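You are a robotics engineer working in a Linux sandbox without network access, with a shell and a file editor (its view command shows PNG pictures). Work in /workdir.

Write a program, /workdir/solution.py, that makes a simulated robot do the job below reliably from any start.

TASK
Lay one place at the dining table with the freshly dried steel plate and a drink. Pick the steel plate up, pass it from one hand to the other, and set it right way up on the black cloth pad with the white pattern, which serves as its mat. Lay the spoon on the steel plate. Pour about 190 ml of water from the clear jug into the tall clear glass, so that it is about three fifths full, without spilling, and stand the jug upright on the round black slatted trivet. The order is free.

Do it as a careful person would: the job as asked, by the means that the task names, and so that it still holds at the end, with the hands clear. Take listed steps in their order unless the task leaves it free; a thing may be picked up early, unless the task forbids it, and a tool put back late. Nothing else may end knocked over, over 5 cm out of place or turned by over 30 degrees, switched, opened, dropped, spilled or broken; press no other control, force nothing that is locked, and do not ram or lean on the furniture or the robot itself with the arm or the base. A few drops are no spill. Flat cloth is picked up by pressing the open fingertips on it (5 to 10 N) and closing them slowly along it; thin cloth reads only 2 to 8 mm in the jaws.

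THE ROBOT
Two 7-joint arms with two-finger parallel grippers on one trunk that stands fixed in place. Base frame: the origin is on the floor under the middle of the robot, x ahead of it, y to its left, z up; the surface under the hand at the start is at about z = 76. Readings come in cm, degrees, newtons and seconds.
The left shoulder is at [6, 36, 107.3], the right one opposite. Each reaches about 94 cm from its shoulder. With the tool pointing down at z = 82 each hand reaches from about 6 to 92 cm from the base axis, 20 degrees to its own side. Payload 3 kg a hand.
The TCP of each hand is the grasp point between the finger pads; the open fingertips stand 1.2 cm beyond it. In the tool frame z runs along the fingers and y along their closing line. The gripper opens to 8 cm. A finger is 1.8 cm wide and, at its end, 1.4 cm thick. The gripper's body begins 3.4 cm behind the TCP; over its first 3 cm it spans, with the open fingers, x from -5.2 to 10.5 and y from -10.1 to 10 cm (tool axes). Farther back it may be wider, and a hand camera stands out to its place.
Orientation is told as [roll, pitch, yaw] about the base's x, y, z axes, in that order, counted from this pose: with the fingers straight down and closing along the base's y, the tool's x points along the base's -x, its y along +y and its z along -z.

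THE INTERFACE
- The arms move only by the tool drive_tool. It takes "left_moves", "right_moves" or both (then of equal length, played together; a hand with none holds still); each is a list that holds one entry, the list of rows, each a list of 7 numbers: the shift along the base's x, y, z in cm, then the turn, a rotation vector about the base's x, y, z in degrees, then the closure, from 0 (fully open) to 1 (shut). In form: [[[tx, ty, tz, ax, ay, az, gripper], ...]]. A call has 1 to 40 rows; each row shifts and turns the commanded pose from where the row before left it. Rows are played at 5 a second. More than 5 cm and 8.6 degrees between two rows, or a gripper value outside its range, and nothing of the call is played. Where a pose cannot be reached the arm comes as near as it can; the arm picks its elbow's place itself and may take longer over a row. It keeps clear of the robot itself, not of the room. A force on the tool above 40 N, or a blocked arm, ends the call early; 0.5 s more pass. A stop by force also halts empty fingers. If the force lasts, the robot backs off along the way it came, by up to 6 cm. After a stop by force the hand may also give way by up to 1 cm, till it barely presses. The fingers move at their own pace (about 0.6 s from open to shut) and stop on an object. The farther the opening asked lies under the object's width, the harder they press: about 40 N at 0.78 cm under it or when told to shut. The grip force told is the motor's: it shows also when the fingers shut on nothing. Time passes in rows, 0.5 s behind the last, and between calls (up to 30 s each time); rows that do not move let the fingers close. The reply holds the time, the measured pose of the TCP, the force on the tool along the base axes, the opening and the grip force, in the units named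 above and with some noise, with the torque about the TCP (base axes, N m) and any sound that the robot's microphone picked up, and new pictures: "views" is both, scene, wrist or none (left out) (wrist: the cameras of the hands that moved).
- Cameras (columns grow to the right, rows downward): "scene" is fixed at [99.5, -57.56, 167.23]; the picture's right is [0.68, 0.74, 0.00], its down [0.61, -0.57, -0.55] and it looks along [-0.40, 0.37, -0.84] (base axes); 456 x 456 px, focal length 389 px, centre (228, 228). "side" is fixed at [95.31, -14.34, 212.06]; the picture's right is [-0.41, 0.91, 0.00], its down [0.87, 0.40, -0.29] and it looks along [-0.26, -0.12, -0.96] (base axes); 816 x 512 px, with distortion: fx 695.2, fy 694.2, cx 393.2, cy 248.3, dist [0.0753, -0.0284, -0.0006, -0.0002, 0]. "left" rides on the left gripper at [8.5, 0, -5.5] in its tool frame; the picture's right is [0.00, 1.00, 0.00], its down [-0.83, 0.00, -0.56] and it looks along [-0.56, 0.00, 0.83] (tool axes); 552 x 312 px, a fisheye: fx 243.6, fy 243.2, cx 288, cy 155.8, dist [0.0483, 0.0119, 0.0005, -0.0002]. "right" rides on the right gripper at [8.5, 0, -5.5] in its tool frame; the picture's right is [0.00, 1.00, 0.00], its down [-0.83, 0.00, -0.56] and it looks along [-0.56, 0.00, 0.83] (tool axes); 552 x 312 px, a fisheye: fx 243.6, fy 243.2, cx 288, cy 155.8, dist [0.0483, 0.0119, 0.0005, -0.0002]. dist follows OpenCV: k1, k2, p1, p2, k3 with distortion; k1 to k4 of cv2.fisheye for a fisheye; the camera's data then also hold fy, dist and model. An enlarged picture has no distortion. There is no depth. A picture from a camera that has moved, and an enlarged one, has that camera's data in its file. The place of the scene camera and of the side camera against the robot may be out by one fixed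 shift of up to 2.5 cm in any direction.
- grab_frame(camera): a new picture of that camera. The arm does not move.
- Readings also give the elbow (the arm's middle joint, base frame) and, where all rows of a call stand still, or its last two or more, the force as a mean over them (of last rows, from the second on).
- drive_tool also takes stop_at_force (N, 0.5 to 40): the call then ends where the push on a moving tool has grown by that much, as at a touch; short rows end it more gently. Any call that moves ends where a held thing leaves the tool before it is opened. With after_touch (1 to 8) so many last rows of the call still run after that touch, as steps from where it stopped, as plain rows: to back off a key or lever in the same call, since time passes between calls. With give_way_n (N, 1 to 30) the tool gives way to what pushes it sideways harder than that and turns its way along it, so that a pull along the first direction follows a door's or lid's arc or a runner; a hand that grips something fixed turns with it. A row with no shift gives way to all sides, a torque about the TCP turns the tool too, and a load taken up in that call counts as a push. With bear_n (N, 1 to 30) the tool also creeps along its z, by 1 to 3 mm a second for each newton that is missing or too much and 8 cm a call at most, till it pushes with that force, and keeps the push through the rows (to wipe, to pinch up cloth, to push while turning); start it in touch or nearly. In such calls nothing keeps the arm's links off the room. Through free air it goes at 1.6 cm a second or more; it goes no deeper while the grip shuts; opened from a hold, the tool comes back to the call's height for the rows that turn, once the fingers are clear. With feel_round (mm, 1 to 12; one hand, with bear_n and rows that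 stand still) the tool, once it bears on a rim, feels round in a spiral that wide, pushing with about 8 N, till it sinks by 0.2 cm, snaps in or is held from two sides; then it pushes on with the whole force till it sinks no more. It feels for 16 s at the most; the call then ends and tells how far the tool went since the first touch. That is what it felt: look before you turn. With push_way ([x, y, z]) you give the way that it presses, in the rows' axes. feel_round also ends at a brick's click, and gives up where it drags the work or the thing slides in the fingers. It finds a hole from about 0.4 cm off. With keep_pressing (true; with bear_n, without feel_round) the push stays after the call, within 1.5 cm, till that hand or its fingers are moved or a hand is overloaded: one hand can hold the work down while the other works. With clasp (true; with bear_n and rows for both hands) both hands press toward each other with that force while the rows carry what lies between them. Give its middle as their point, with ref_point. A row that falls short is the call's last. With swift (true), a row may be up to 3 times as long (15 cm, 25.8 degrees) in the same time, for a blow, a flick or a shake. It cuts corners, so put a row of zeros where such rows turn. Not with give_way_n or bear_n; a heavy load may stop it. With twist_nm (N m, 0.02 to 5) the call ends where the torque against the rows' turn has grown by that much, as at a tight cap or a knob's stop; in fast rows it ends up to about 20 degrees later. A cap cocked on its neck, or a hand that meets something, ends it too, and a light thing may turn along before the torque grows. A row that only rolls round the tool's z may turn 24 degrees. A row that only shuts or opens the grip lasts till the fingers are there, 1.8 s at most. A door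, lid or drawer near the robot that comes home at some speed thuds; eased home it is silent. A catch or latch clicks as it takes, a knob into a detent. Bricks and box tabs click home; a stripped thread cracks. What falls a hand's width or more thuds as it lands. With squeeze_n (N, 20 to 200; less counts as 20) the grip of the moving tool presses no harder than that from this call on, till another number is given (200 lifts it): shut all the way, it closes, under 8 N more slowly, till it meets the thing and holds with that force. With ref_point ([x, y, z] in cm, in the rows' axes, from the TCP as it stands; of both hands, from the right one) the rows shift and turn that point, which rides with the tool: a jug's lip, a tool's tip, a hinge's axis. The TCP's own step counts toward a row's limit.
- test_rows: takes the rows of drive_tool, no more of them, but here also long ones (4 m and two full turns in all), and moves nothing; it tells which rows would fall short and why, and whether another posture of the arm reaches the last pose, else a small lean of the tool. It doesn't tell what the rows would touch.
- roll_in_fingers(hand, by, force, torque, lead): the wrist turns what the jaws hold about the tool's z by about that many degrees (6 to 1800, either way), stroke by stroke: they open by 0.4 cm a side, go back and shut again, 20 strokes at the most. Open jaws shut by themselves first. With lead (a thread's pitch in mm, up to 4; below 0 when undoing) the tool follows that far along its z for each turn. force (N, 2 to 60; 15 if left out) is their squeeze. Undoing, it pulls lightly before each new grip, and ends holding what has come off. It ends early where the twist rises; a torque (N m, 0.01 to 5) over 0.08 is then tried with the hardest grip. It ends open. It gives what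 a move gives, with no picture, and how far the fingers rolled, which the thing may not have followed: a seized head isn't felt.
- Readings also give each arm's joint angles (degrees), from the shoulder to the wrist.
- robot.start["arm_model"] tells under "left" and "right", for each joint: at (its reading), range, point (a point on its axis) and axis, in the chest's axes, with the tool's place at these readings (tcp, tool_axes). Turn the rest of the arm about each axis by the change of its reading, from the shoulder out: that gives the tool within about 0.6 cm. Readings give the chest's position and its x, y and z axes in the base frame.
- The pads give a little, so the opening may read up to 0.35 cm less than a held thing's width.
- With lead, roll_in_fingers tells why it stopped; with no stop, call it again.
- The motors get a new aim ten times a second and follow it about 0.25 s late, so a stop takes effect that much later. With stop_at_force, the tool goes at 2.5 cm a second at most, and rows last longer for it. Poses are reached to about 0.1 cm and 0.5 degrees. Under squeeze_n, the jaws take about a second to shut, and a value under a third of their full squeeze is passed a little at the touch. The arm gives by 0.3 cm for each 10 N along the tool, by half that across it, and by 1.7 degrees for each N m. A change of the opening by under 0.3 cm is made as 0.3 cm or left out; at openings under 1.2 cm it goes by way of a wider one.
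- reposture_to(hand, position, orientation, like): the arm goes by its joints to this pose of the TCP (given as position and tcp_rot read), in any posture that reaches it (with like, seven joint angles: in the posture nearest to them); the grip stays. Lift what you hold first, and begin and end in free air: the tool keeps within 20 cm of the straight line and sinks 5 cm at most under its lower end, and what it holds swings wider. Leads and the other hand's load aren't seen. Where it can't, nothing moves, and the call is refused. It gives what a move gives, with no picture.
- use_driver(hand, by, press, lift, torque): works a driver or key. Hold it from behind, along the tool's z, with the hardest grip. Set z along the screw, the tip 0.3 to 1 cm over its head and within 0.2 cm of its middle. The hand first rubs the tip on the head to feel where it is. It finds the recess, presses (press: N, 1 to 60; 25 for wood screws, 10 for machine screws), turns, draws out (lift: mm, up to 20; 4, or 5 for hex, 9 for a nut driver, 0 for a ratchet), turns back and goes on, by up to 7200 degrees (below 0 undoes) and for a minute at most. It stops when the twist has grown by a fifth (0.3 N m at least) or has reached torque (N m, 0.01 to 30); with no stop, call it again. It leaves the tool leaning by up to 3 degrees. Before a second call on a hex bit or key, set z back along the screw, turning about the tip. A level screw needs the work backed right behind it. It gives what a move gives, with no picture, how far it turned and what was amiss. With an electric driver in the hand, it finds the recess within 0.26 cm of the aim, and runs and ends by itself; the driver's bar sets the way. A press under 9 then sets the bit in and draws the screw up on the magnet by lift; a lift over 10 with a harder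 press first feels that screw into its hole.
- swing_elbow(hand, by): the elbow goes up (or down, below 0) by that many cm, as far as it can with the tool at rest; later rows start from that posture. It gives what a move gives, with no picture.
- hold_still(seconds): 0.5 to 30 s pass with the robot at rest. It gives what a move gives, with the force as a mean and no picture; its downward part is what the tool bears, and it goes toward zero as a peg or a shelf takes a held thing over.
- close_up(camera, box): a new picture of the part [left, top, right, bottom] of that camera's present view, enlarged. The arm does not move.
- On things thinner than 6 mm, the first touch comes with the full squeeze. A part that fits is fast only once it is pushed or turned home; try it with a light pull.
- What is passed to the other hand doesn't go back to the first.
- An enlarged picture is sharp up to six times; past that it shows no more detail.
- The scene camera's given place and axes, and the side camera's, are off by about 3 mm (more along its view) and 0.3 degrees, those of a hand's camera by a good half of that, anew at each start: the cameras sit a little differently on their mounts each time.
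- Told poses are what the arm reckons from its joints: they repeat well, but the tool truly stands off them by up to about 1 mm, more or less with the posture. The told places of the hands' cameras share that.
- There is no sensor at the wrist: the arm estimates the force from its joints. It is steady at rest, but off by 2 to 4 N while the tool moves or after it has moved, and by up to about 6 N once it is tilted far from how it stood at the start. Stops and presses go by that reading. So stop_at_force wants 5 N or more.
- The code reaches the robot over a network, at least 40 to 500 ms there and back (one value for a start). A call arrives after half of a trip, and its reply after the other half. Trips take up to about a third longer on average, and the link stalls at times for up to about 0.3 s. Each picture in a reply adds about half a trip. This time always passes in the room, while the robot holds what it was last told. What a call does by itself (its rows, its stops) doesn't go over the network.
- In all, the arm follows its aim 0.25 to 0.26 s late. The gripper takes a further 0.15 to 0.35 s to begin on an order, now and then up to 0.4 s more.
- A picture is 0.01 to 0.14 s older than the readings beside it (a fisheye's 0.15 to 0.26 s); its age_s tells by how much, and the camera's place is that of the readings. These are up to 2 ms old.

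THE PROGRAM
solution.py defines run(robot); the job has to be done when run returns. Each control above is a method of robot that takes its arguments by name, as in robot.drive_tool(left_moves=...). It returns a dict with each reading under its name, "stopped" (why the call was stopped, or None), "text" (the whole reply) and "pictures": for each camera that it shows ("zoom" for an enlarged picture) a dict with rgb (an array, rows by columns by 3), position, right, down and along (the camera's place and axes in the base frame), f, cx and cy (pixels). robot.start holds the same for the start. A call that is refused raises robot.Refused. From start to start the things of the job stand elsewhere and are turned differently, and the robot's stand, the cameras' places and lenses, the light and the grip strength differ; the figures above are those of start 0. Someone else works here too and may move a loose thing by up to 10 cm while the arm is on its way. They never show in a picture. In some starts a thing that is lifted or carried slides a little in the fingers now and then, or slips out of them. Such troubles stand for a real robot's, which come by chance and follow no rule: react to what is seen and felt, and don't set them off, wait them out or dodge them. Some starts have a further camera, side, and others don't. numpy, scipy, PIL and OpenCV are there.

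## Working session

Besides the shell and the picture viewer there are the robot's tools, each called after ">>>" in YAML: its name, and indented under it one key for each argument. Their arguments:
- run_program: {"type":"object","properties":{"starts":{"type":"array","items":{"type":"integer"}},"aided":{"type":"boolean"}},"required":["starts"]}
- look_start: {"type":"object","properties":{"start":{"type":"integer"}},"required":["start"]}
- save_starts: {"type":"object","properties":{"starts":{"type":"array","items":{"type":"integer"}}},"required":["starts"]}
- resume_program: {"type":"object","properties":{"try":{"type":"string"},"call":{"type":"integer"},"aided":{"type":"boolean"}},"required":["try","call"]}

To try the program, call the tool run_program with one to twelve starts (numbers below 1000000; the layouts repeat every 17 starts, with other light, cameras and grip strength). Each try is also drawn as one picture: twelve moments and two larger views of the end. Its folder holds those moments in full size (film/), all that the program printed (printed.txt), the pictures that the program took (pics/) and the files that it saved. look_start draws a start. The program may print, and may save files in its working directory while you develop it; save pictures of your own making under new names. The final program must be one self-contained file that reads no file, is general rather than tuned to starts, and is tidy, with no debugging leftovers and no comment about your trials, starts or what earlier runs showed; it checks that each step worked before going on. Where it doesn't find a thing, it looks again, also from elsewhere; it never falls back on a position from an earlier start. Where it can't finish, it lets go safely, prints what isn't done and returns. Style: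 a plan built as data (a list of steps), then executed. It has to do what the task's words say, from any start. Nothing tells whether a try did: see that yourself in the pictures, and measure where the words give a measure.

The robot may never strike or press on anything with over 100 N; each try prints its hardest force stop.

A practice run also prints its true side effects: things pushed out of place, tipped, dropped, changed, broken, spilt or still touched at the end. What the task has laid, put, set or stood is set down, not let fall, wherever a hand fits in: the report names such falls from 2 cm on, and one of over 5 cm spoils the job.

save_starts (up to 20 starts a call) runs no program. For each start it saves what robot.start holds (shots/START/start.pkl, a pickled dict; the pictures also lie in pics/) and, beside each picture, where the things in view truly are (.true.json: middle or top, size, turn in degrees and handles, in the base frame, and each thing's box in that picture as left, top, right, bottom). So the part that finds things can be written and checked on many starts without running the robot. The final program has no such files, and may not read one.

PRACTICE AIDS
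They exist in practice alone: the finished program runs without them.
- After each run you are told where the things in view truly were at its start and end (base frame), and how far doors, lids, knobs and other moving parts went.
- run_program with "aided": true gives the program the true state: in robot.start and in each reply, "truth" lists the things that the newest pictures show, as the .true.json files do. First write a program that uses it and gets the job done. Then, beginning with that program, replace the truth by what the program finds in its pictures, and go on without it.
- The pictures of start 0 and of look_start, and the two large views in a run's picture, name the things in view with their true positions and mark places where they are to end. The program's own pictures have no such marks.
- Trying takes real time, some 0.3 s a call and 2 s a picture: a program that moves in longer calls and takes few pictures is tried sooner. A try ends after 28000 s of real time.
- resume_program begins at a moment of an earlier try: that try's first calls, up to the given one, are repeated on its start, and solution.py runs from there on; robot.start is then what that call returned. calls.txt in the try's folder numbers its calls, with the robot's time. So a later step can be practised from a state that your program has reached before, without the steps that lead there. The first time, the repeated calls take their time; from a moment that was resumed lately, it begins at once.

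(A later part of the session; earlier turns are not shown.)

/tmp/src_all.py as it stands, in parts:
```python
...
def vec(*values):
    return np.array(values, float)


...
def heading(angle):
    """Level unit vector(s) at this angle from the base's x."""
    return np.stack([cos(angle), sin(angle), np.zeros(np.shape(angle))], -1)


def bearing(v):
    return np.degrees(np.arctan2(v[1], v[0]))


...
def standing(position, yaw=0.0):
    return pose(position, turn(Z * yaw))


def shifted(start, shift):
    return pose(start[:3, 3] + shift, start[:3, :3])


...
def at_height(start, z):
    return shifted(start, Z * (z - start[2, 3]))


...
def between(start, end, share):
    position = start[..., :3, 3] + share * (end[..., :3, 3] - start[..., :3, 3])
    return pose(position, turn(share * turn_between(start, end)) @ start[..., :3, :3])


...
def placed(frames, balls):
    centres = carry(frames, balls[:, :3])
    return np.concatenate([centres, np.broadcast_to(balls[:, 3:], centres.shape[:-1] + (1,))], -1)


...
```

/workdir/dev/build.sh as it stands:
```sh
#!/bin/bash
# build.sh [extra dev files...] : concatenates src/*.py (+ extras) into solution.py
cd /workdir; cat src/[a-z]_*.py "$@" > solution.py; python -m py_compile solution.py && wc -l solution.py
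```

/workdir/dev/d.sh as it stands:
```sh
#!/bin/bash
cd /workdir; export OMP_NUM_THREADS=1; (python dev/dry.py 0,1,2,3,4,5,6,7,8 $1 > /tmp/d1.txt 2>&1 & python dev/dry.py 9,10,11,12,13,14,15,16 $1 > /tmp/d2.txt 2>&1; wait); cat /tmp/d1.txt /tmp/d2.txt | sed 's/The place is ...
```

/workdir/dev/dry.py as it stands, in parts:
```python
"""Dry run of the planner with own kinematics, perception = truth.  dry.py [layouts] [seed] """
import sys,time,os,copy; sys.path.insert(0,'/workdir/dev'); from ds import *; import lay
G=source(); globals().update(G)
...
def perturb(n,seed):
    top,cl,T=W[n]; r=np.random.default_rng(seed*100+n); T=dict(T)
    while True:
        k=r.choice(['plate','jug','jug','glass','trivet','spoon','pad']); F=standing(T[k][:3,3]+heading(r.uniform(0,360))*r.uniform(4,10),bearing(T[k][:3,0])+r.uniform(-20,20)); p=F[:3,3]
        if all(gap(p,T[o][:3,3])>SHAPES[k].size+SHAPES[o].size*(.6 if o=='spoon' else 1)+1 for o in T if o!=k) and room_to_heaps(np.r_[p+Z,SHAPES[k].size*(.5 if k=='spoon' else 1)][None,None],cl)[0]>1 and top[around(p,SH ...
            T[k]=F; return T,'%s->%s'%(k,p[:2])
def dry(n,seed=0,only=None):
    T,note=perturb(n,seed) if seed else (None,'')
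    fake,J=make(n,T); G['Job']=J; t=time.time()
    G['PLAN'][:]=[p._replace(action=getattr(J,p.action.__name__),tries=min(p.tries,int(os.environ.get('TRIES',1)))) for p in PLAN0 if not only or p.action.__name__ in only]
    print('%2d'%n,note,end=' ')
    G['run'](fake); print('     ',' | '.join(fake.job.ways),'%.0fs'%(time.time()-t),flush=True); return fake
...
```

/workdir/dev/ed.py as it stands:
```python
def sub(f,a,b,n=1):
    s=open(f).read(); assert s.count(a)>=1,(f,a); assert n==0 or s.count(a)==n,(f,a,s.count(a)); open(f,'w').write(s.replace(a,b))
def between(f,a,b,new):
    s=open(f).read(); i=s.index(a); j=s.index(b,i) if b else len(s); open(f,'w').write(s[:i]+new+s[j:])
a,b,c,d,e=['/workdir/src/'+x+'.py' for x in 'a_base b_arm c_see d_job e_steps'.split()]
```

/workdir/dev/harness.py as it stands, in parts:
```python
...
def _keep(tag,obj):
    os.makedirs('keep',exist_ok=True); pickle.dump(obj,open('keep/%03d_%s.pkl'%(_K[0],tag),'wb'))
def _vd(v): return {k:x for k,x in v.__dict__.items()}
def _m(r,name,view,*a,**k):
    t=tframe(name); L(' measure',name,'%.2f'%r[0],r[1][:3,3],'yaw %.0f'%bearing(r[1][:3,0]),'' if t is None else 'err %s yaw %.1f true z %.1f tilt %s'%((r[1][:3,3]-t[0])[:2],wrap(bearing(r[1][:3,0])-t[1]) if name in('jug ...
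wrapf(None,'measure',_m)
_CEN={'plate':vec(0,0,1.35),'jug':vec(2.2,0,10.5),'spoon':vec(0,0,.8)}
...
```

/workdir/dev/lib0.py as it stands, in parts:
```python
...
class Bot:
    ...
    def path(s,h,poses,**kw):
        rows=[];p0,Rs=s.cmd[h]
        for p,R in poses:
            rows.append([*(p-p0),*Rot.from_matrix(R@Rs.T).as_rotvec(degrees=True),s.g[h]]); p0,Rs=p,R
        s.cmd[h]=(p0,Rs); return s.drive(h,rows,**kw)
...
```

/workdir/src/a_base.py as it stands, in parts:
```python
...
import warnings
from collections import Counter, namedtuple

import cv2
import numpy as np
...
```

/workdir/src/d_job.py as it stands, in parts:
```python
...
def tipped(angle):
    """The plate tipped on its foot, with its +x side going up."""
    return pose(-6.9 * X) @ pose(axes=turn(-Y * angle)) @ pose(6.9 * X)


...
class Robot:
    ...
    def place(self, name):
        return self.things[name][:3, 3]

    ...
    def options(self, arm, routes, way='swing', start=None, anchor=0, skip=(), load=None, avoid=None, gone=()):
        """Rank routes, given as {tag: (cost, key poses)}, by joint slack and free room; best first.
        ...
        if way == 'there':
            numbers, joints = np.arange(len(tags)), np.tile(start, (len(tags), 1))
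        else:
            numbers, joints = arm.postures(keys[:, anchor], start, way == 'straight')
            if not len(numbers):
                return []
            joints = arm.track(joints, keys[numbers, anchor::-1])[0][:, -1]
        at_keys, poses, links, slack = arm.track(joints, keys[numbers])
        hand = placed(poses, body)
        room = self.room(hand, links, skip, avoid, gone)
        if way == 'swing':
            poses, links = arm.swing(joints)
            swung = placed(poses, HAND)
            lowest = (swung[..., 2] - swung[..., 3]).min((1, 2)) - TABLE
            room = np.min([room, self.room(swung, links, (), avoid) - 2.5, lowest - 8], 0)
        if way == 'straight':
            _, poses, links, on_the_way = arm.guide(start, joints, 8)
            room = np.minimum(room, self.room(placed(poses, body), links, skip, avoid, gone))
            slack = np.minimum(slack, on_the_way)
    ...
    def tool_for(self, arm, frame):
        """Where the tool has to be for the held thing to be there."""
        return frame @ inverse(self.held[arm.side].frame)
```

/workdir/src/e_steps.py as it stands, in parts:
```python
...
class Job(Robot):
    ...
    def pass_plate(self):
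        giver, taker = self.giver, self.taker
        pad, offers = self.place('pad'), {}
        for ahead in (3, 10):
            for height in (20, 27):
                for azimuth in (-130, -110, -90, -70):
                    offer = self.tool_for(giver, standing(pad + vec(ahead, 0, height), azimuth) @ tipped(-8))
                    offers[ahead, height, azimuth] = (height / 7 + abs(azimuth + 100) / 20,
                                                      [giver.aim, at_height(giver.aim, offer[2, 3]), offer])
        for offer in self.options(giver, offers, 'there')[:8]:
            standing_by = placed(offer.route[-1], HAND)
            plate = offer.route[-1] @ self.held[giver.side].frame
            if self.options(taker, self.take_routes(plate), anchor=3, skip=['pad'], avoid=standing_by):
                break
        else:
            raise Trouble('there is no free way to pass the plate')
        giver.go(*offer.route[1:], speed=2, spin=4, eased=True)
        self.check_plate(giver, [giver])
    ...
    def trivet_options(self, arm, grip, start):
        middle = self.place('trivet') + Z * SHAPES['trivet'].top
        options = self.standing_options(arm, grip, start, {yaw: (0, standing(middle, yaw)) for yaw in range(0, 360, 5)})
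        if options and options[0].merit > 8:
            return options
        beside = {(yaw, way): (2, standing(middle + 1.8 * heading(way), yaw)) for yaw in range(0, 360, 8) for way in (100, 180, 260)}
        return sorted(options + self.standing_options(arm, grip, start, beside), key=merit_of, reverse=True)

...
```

View /workdir/runs/027_start15/film.png

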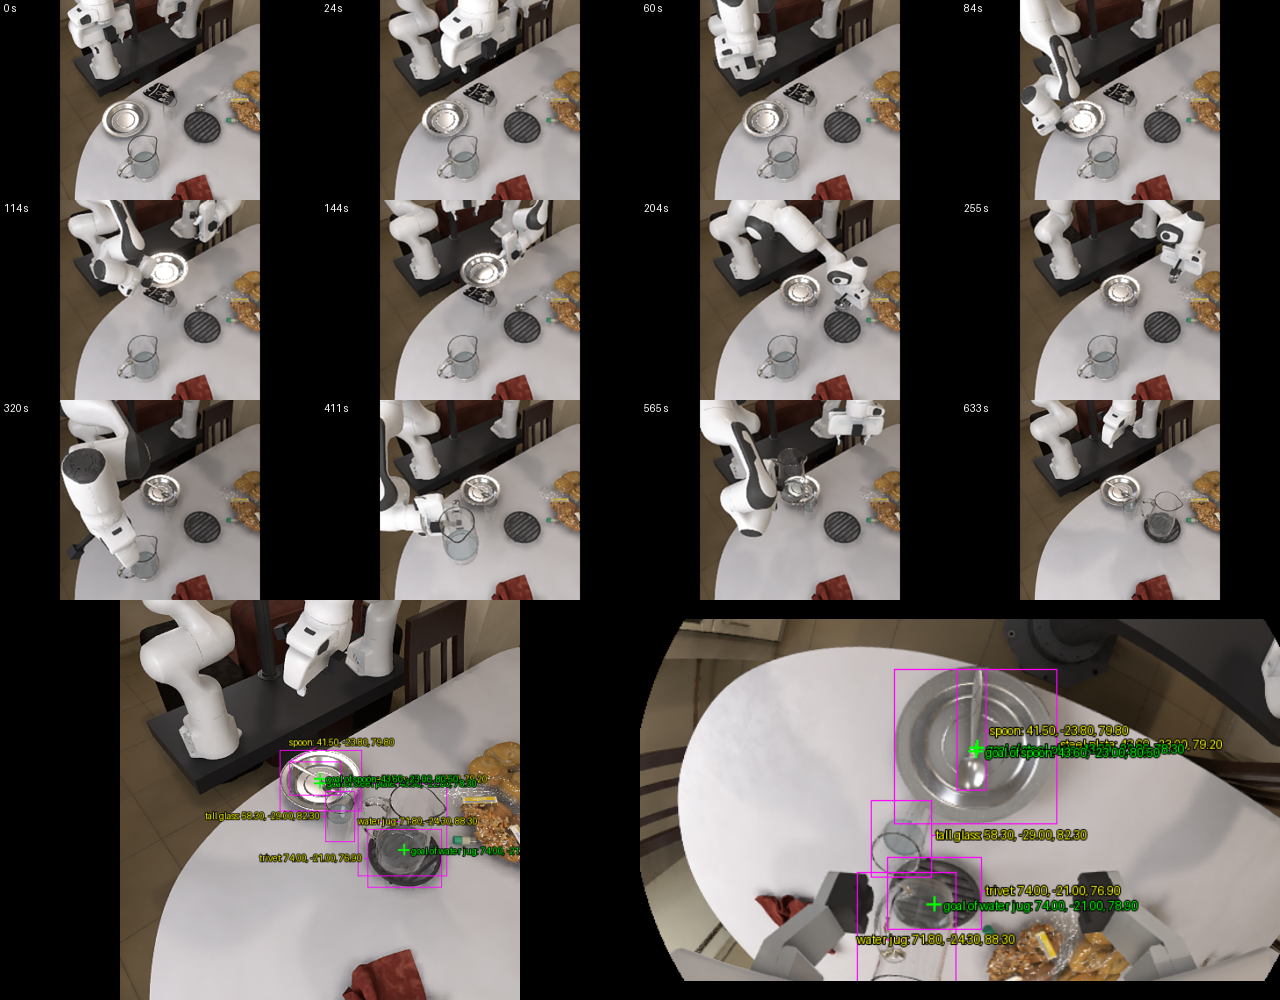

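```bash
cd /workdir && python - <<'EOF'
import sys; sys.path.insert(0,'/workdir/dev'); from ed import *
sub(e,"options[0].merit > 8:","options[0].merit > 6:")
sub(e,"(yaw, way): (2, standing(middle","(yaw, way): (3, standing(middle")
sub('dev/harness.py',"def _m(r,name,view,*a,**k):\n","def _m(r,name,view,*a,**k):\n    _keep('measure',(name,_vd(view),a[0],r,dict(_T)))\n")
sub('dev/dry.py',"r.choice(['plate','jug','jug','glass','trivet','spoon','pad'])","r.choice(os.environ.get('WHAT','plate,jug,jug,glass,trivet,spoon,pad').split(','))")
EOF
dev/build.sh dev/harness.py; WHAT=plate ONLY=find_things,pick_plate,pass_plate,set_plate TRIES=1 dev/d.sh 1,2,3,4 200 | paste - - | cut -c1-170
```

```text
1677 solution.py
 0 plate->[ 57.4 -51.5] Not done: spoon on the plate, glass filled, jug on the trivet	      plate:r (260, 1) 12/20 | plate:l (180, -1, 90) 11/7 1s
 0 plate->[ 56.8 -38.3] Not done: spoon on the plate, glass filled, jug on the trivet	      plate:r (260, 1) 12/20 | plate:l (180, -1, 90) 11/7 1s
 0 plate->[ 60.  -44.8] Not done: spoon on the plate, glass filled, jug on the trivet	      plate:r (260, 1) 12/20 | plate:l (180, -1, 90) 11/7 1s
 0 plate->[ 55.9 -37.7] Not done: spoon on the plate, glass filled, jug on the trivet	      plate:r (260, 1) 12/20 | plate:l (180, -1, 90) 11/7 1s
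 1 plate->[ 56.8 -35.1] Not done: spoon on the plate, glass filled, jug on the trivet	      plate:r (260, 1) 12/19 | plate:l (180, -1, 90) 11/9 1s
 1 plate->[ 53.3 -29.7] Not done: spoon on the plate, glass filled, jug on the trivet	      plate:r (260, 1) 12/12 | plate:l (180, -1, 90) 11/7 1s
 1 plate->[ 59.3 -37.1] Not done: spoon on the plate, glass filled, jug on the trivet	      plate:r (260, 1) 12/21 | plate:l (180, -1, 90) 11/7 1s
 1 plate->[ 56.8 -40.5] Not done: spoon on the plate, glass filled, jug on the trivet	      plate:r (260, 1) 12/19 | plate:l (180, -1, 90) 11/7 1s
 2 plate->[ 52.3 -45.1] Not done: spoon on the plate, glass filled, jug on the trivet	      plate:r (260, 1) 12/22 | plate:l (180, -1, 90) 11/5 1s
 2 plate->[ 52.2 -44.3] Not done: spoon on the plate, glass filled, jug on the trivet	      plate:r (260, 1) 12/22 | plate:l (180, -1, 90) 11/5 1s
 2 plate->[ 50.9 -33.8] Not done: spoon on the plate, glass filled, jug on the trivet	      plate:r (260, 1) 12/14 | plate:l (180, -1, 90) 11/5 1s
 2 plate->[ 52.9 -42.9] Not done: spoon on the plate, glass filled, jug on the trivet	      plate:r (260, 1) 12/21 | plate:l (180, -1, 90) 11/5 1s
 3 plate->[ 42.2 -36.1] Not done: spoon on the plate, glass filled, jug on the trivet	      plate:r (280, 1) 11/13 | plate:l (180, -1, 90) 11/7 2s
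 3 plate->[ 45.5 -47. ] Not done: spoon on the plate, glass filled, jug on the trivet	      plate:r (260, 1) 12/15 | plate:l (180, -1, 90) 11/7 2s
 3 plate->[ 45.7 -34.7] Not done: spoon on the plate, glass filled, jug on the trivet	      plate:r (280, 1) 11/8 | plate:l (180, -1, 90) 11/7 2s
 3 plate->[ 48.5 -32.4] Not done: spoon on the plate, glass filled, jug on the trivet	      plate:r (260, 1) 12/7 | plate:l (180, -1, 90) 11/8 2s
 4 plate->[ 45.3 -39.9] Not done: spoon on the plate, glass filled, jug on the trivet	      plate:r (260, 1) 12/17 | plate:l (180, -1, 60) 11/7 2s
 4 plate->[ 41.6 -29. ] Not done: spoon on the plate, glass filled, jug on the trivet	      plate:r (280, 1) 10/10 | plate:l (180, -1, 60) 11/7 2s
 4 plate->[ 43.2 -29.6] Not done: spoon on the plate, glass filled, jug on the trivet	      plate:r (280, 1) 11/9 | plate:l (180, -1, 60) 11/7 2s
 4 plate->[ 47.7 -31.7] Not done: spoon on the plate, glass filled, jug on the trivet	      plate:r (260, 1) 11/11 | plate:l (180, -1, 60) 11/5 2s
 5 plate->[ 51.9 -40.1] Not done: spoon on the plate, glass filled, jug on the trivet	      plate:r (260, 1) 12/17 | plate:l (180, -1, 90) 11/5 1s
 5 plate->[ 52.5 -39.3] Not done: spoon on the plate, glass filled, jug on the trivet	      plate:r (260, 1) 12/15 | plate:l (180, -1, 90) 11/5 1s
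 5 plate->[ 45.9 -46.8] Not done: spoon on the plate, glass filled, jug on the trivet	      plate:r (260, 1) 12/22 | plate:l (180, -1, 90) 11/5 1s
 5 plate->[ 54.1 -48.8] Not done: spoon on the plate, glass filled, jug on the trivet	      plate:r (260, 1) 12/18 | plate:l (180, -1, 90) 11/5 1s
 6 plate->[ 45.2 -48.5] Not done: spoon on the plate, glass filled, jug on the trivet	      plate:r (260, 1) 12/12 | plate:l (180, -1, 90) 11/7 1s
 6 plate->[ 45.1 -52.8] Not done: spoon on the plate, glass filled, jug on the trivet	      plate:r (260, 1) 12/14 | plate:l (180, -1, 90) 11/7 1s
 6 plate->[ 46.4 -45.9] Not done: spoon on the plate, glass filled, jug on the trivet	      plate:r (260, 1) 12/12 | plate:l (180, -1, 90) 11/7 1s
 6 plate->[ 45. -46.] Not done: spoon on the plate, glass filled, jug on the trivet	      plate:r (260, 1) 12/11 | plate:l (180, -1, 90) 11/6 1s
 7 plate->[ 47.5 -50.7] Not done: spoon on the plate, glass filled, jug on the trivet	      plate:r (260, 1) 12/20 | plate:l (180, -1, 90) 11/5 1s
 7 plate->[ 51.3 -48.6] Not done: spoon on the plate, glass filled, jug on the trivet	      plate:r (260, 1) 12/19 | plate:l (180, -1, 90) 11/5 1s
 7 plate->[ 52.6 -46.9] Not done: spoon on the plate, glass filled, jug on the trivet	      plate:r (260, 1) 12/19 | plate:l (180, -1, 90) 11/5 1s
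 7 plate->[ 51.2 -39.1] Not done: spoon on the plate, glass filled, jug on the trivet	      plate:r (260, 1) 12/13 | plate:l (180, -1, 90) 11/5 1s
 8 plate->[ 46.8 -45.5] Not done: spoon on the plate, glass filled, jug on the trivet	      plate:r (260, 1) 12/17 | plate:l (180, -1, 90) 11/6 1s
 8 plate->[ 47.6 -47.3] Not done: spoon on the plate, glass filled, jug on the trivet	      plate:r (260, 1) 12/17 | plate:l (180, -1, 90) 11/5 1s
 8 plate->[ 48.5 -45.1] Not done: spoon on the plate, glass filled, jug on the trivet	      plate:r (260, 1) 12/17 | plate:l (180, -1, 90) 11/5 1s
 8 plate->[ 48.8 -38.5] Not done: spoon on the plate, glass filled, jug on the trivet	      plate:r (260, 1) 12/11 | plate:l (180, -1, 90) 11/6 1s
 9 plate->[ 57.8 -37.8] Not done: spoon on the plate, glass filled, jug on the trivet	      plate:r (260, 1) 12/19 | plate:l (180, -1, 90) 11/7 2s
 9 plate->[ 58.5 -43.2] Not done: spoon on the plate, glass filled, jug on the trivet	      plate:r (260, 1) 12/22 | plate:l (180, -1, 90) 11/7 2s
 9 plate->[ 54.2 -39.2] Not done: spoon on the plate, glass filled, jug on the trivet	      plate:r (260, 1) 12/24 | plate:l (180, -1, 90) 11/7 2s
 9 plate->[ 57.3 -47.2] Not done: spoon on the plate, glass filled, jug on the trivet	      plate:r (260, 1) 12/25 | plate:l (180, -1, 90) 11/7 2s
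10 plate->[ 59.5 -45.1] pass_plate: there is no free way to pass the plate	Not done: plate passed, plate on its mat, spoon on the plate, glass filled, jug on the trivet, 
      plate:r (260, 1) 12/16 1s	10 plate->[ 50.1 -44.8] Not done: spoon on the plate, glass filled, jug on the trivet
      plate:r (260, 1) 12/21 | plate:l (180, -1, 90) 11/7 2s	10 plate->[ 50.9 -47.1] Not done: spoon on the plate, glass filled, jug on the trivet
      plate:r (260, 1) 12/19 | plate:l (180, -1, 90) 11/7 2s	10 plate->[ 55.9 -48. ] Not done: spoon on the plate, glass filled, jug on the trivet
      plate:r (260, 1) 12/19 | plate:l (180, -1, 90) 11/7 2s	11 plate->[ 49.3 -39.8] Not done: spoon on the plate, glass filled, jug on the trivet
      plate:r (260, 1) 12/17 | plate:l (180, -1, 90) 11/7 1s	11 plate->[ 53.1 -33.6] Not done: spoon on the plate, glass filled, jug on the trivet
      plate:r (260, 1) 12/14 | plate:l (180, -1, 90) 11/7 1s	11 plate->[ 44.9 -35. ] Not done: spoon on the plate, glass filled, jug on the trivet
      plate:r (280, 1) 11/15 | plate:l (180, -1, 90) 11/7 1s	11 plate->[ 46.5 -39.8] Not done: spoon on the plate, glass filled, jug on the trivet
      plate:r (260, 1) 12/15 | plate:l (180, -1, 90) 11/7 1s	12 plate->[ 50.4 -37.5] Not done: spoon on the plate, glass filled, jug on the trivet
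      plate:r (260, 1) 12/14 | plate:l (180, -1, 90) 11/7 2s	12 plate->[ 47.1 -42.9] Not done: spoon on the plate, glass filled, jug on the trivet
      plate:r (260, 1) 12/19 | plate:l (180, -1, 90) 11/7 2s	12 plate->[ 50.9 -38.1] Not done: spoon on the plate, glass filled, jug on the trivet
      plate:r (260, 1) 12/15 | plate:l (180, -1, 90) 11/7 2s	12 plate->[ 49.7 -34. ] Not done: spoon on the plate, glass filled, jug on the trivet
      plate:r (260, 1) 12/11 | plate:l (180, -1, 90) 11/7 2s	13 plate->[ 55.2 -47. ] Not done: spoon on the plate, glass filled, jug on the trivet
      plate:r (260, 1) 12/19 | plate:l (180, -1, 90) 11/5 2s	13 plate->[ 53.6 -41.7] Not done: spoon on the plate, glass filled, jug on the trivet
      plate:r (260, 1) 12/18 | plate:l (180, -1, 90) 11/5 2s	13 plate->[ 53.6 -44. ] Not done: spoon on the plate, glass filled, jug on the trivet
      plate:r (260, 1) 12/19 | plate:l (180, -1, 90) 11/5 2s	13 plate->[ 51.7 -43.1] Not done: spoon on the plate, glass filled, jug on the trivet
      plate:r (260, 1) 12/17 | plate:l (180, -1, 90) 11/5 2s	14 plate->[ 49.8 -39.9] Not done: spoon on the plate, glass filled, jug on the trivet
      plate:r (260, 1) 12/17 | plate:l (180, -1, 90) 11/5 1s	14 plate->[ 51.4 -39.3] Not done: spoon on the plate, glass filled, jug on the trivet
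      plate:r (260, 1) 12/17 | plate:l (180, -1, 90) 11/5 1s	14 plate->[ 53.3 -46.9] Not done: spoon on the plate, glass filled, jug on the trivet
      plate:r (260, 1) 12/24 | plate:l (180, -1, 90) 11/5 1s	14 plate->[ 50.5 -49. ] Not done: spoon on the plate, glass filled, jug on the trivet
      plate:r (260, 1) 12/19 | plate:l (180, -1, 90) 11/5 1s	15 plate->[ 47.7 -51.6] Not done: spoon on the plate, glass filled, jug on the trivet
      plate:r (260, 1) 12/17 | plate:l (180, -1, 90) 11/6 2s	15 plate->[ 49.6 -50.3] Not done: spoon on the plate, glass filled, jug on the trivet
      plate:r (260, 1) 12/15 | plate:l (180, -1, 90) 11/6 2s	15 plate->[ 48.1 -57.1] Not done: spoon on the plate, glass filled, jug on the trivet
      plate:r (260, 1) 12/20 | plate:l (180, -1, 90) 11/6 2s	15 plate->[ 52.7 -47.9] Not done: spoon on the plate, glass filled, jug on the trivet
      plate:r (260, 1) 12/18 | plate:l (180, -1, 90) 11/6 2s	16 plate->[ 58.7 -32.8] Not done: spoon on the plate, glass filled, jug on the trivet
      plate:r (260, 1) 12/18 | plate:l (180, -1, 90) 11/5 2s	16 plate->[ 59.3 -37.3] Not done: spoon on the plate, glass filled, jug on the trivet
      plate:r (260, 1) 12/22 | plate:l (180, -1, 90) 11/5 2s	16 plate->[ 58.7 -41.1] Not done: spoon on the plate, glass filled, jug on the trivet
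      plate:r (260, 1) 12/26 | plate:l (180, -1, 90) 11/5 2s	16 plate->[ 50.1 -35.2] Not done: spoon on the plate, glass filled, jug on the trivet
      plate:r (260, 1) 12/19 | plate:l (180, -1, 90) 11/5 2s	
```

```bash
cd /workdir && python - <<'EOF'
import sys; sys.path.insert(0,'/workdir/dev'); from ed import *
between(e,"        pad, offers = self.place('pad'), {}","        for offer in self.options(giver","""        pad, offers = self.place('pad'), {}
        outward = heading(bearing((giver.aim @ self.held[giver.side].frame)[:3, 0]))
        for back, ahead, height, azimuth in product((0, 4), (3, 10), (20, 27), (-130, -110, -90, -70)):
            offer = self.tool_for(giver, standing(pad + vec(ahead, 0, height), azimuth) @ tipped(-8))
            drawn = shifted(giver.aim, back * outward + Z)
            offers[back, ahead, height, azimuth] = (back / 4 + height / 7 + abs(azimuth + 100) / 20,
                                                    [giver.aim, drawn, at_height(drawn, offer[2, 3]), offer])
""")
sub(e,"self.options(giver, offers, 'there')[:8]","self.options(giver, offers, 'there')[:12]")
sub(a,"from collections import Counter, namedtuple\n","from collections import Counter, namedtuple\nfrom itertools import product\n")
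sub(d,"""        hand = placed(poses, body)
        room = self.room(hand, links, skip, avoid, gone)
""","""        first = 2 if way == 'there' else 0      # where the hand is, it may be near to something
        hand = placed(poses[:, first:], body)
        room = self.room(hand, links[:, first:], skip, avoid, gone)
""")
EOF
export OMP_NUM_THREADS=1; WHAT=plate ONLY=find_things,pick_plate,pass_plate,set_plate python dev/dry.py 10 1; sed -i 's/^    G\[.run.\](fake); print/    G["run"](fake); print/' dev/dry.py; time WHAT=jug,jug,glass,trivet,spoon,pad TRIES=1 dev/d.sh 1,2,3,4 330 > /tmp/p1.txt; grep -c " ok" /tmp/p1.txt; grep -v " ok" /tmp/p1.txt | grep -A2 -E "^ ?[0-9]" | cut -c1-260
```

```text
10 plate->[ 59.5 -45.1] Not done: spoon on the plate, glass filled, jug on the trivet
      plate:r (260, 1) 12/16 | plate:l (180, -1, 90) 11/7 2s
63
 6 trivet->[ 82.1 -19.1] stand_jug: there is no free way to the trivet
Not done: jug on the trivet
      plate:r (260, 1) 12/13 | plate:l (180, -1, 90) 11/6 | spoon:r (1, 0) 9/19 | handle:r (0, -1, 24) 70/1 | pour 210 14 | glass:l (280, 60, 36, -60) 25/109 | down r 0 12 8s
--
 7 jug->[ 75.6 -56.6] pick_jug: there is no free way to the jug's handle
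Not done: glass filled, jug on the trivet
      plate:r (260, 1) 12/24 | plate:l (180, -1, 90) 11/5 | spoon:r (1, 0) 11/15 4s
--
15 jug->[ 79.5 -58.7] pour: there is no free way to pour
Not done: glass filled, jug on the trivet
      plate:r (260, 1) 12/18 | plate:l (180, -1, 90) 11/6 | spoon:r (1, 300) 11/18 | handle:r (0, 1, 24) 61/1 | down r 10 11 7s
16 jug->[ 85. -52.] pick_jug: there is no free way to the jug's handle
Not done: glass filled, jug on the trivet
      plate:r (260, 1) 12/27 | plate:l (180, -1, 90) 11/5 | spoon:r (1, 0) 11/25 5s
--
16 jug->[ 84.1 -39.1] pour: there is no free way to pour
Not done: glass filled, jug on the trivet
      plate:r (260, 1) 12/26 | plate:l (180, -1, 90) 11/5 | spoon:r (1, 0) 11/25 | handle:r (0, 1, 14) 7/1 | down r 10 9 6s
real	5m10.400s
user	10m2.278s
sys	0m1.764s
```

```bash
cd /workdir; ls; wc -l src/*; cat dev/build.sh
```

```text
__pycache__
dev
mont.py
pics
runs
shots
solution.py
src
src_bak1
start0
  167 src/a_base.py
  299 src/b_arm.py
  247 src/c_see.py
  346 src/d_job.py
  535 src/e_steps.py
 1594 total
#!/bin/bash
# build.sh [extra dev files...] : concatenates src/*.py (+ extras) into solution.py
cd /workdir; cat src/[a-z]_*.py "$@" > solution.py; python -m py_compile solution.py && wc -l solution.py
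```

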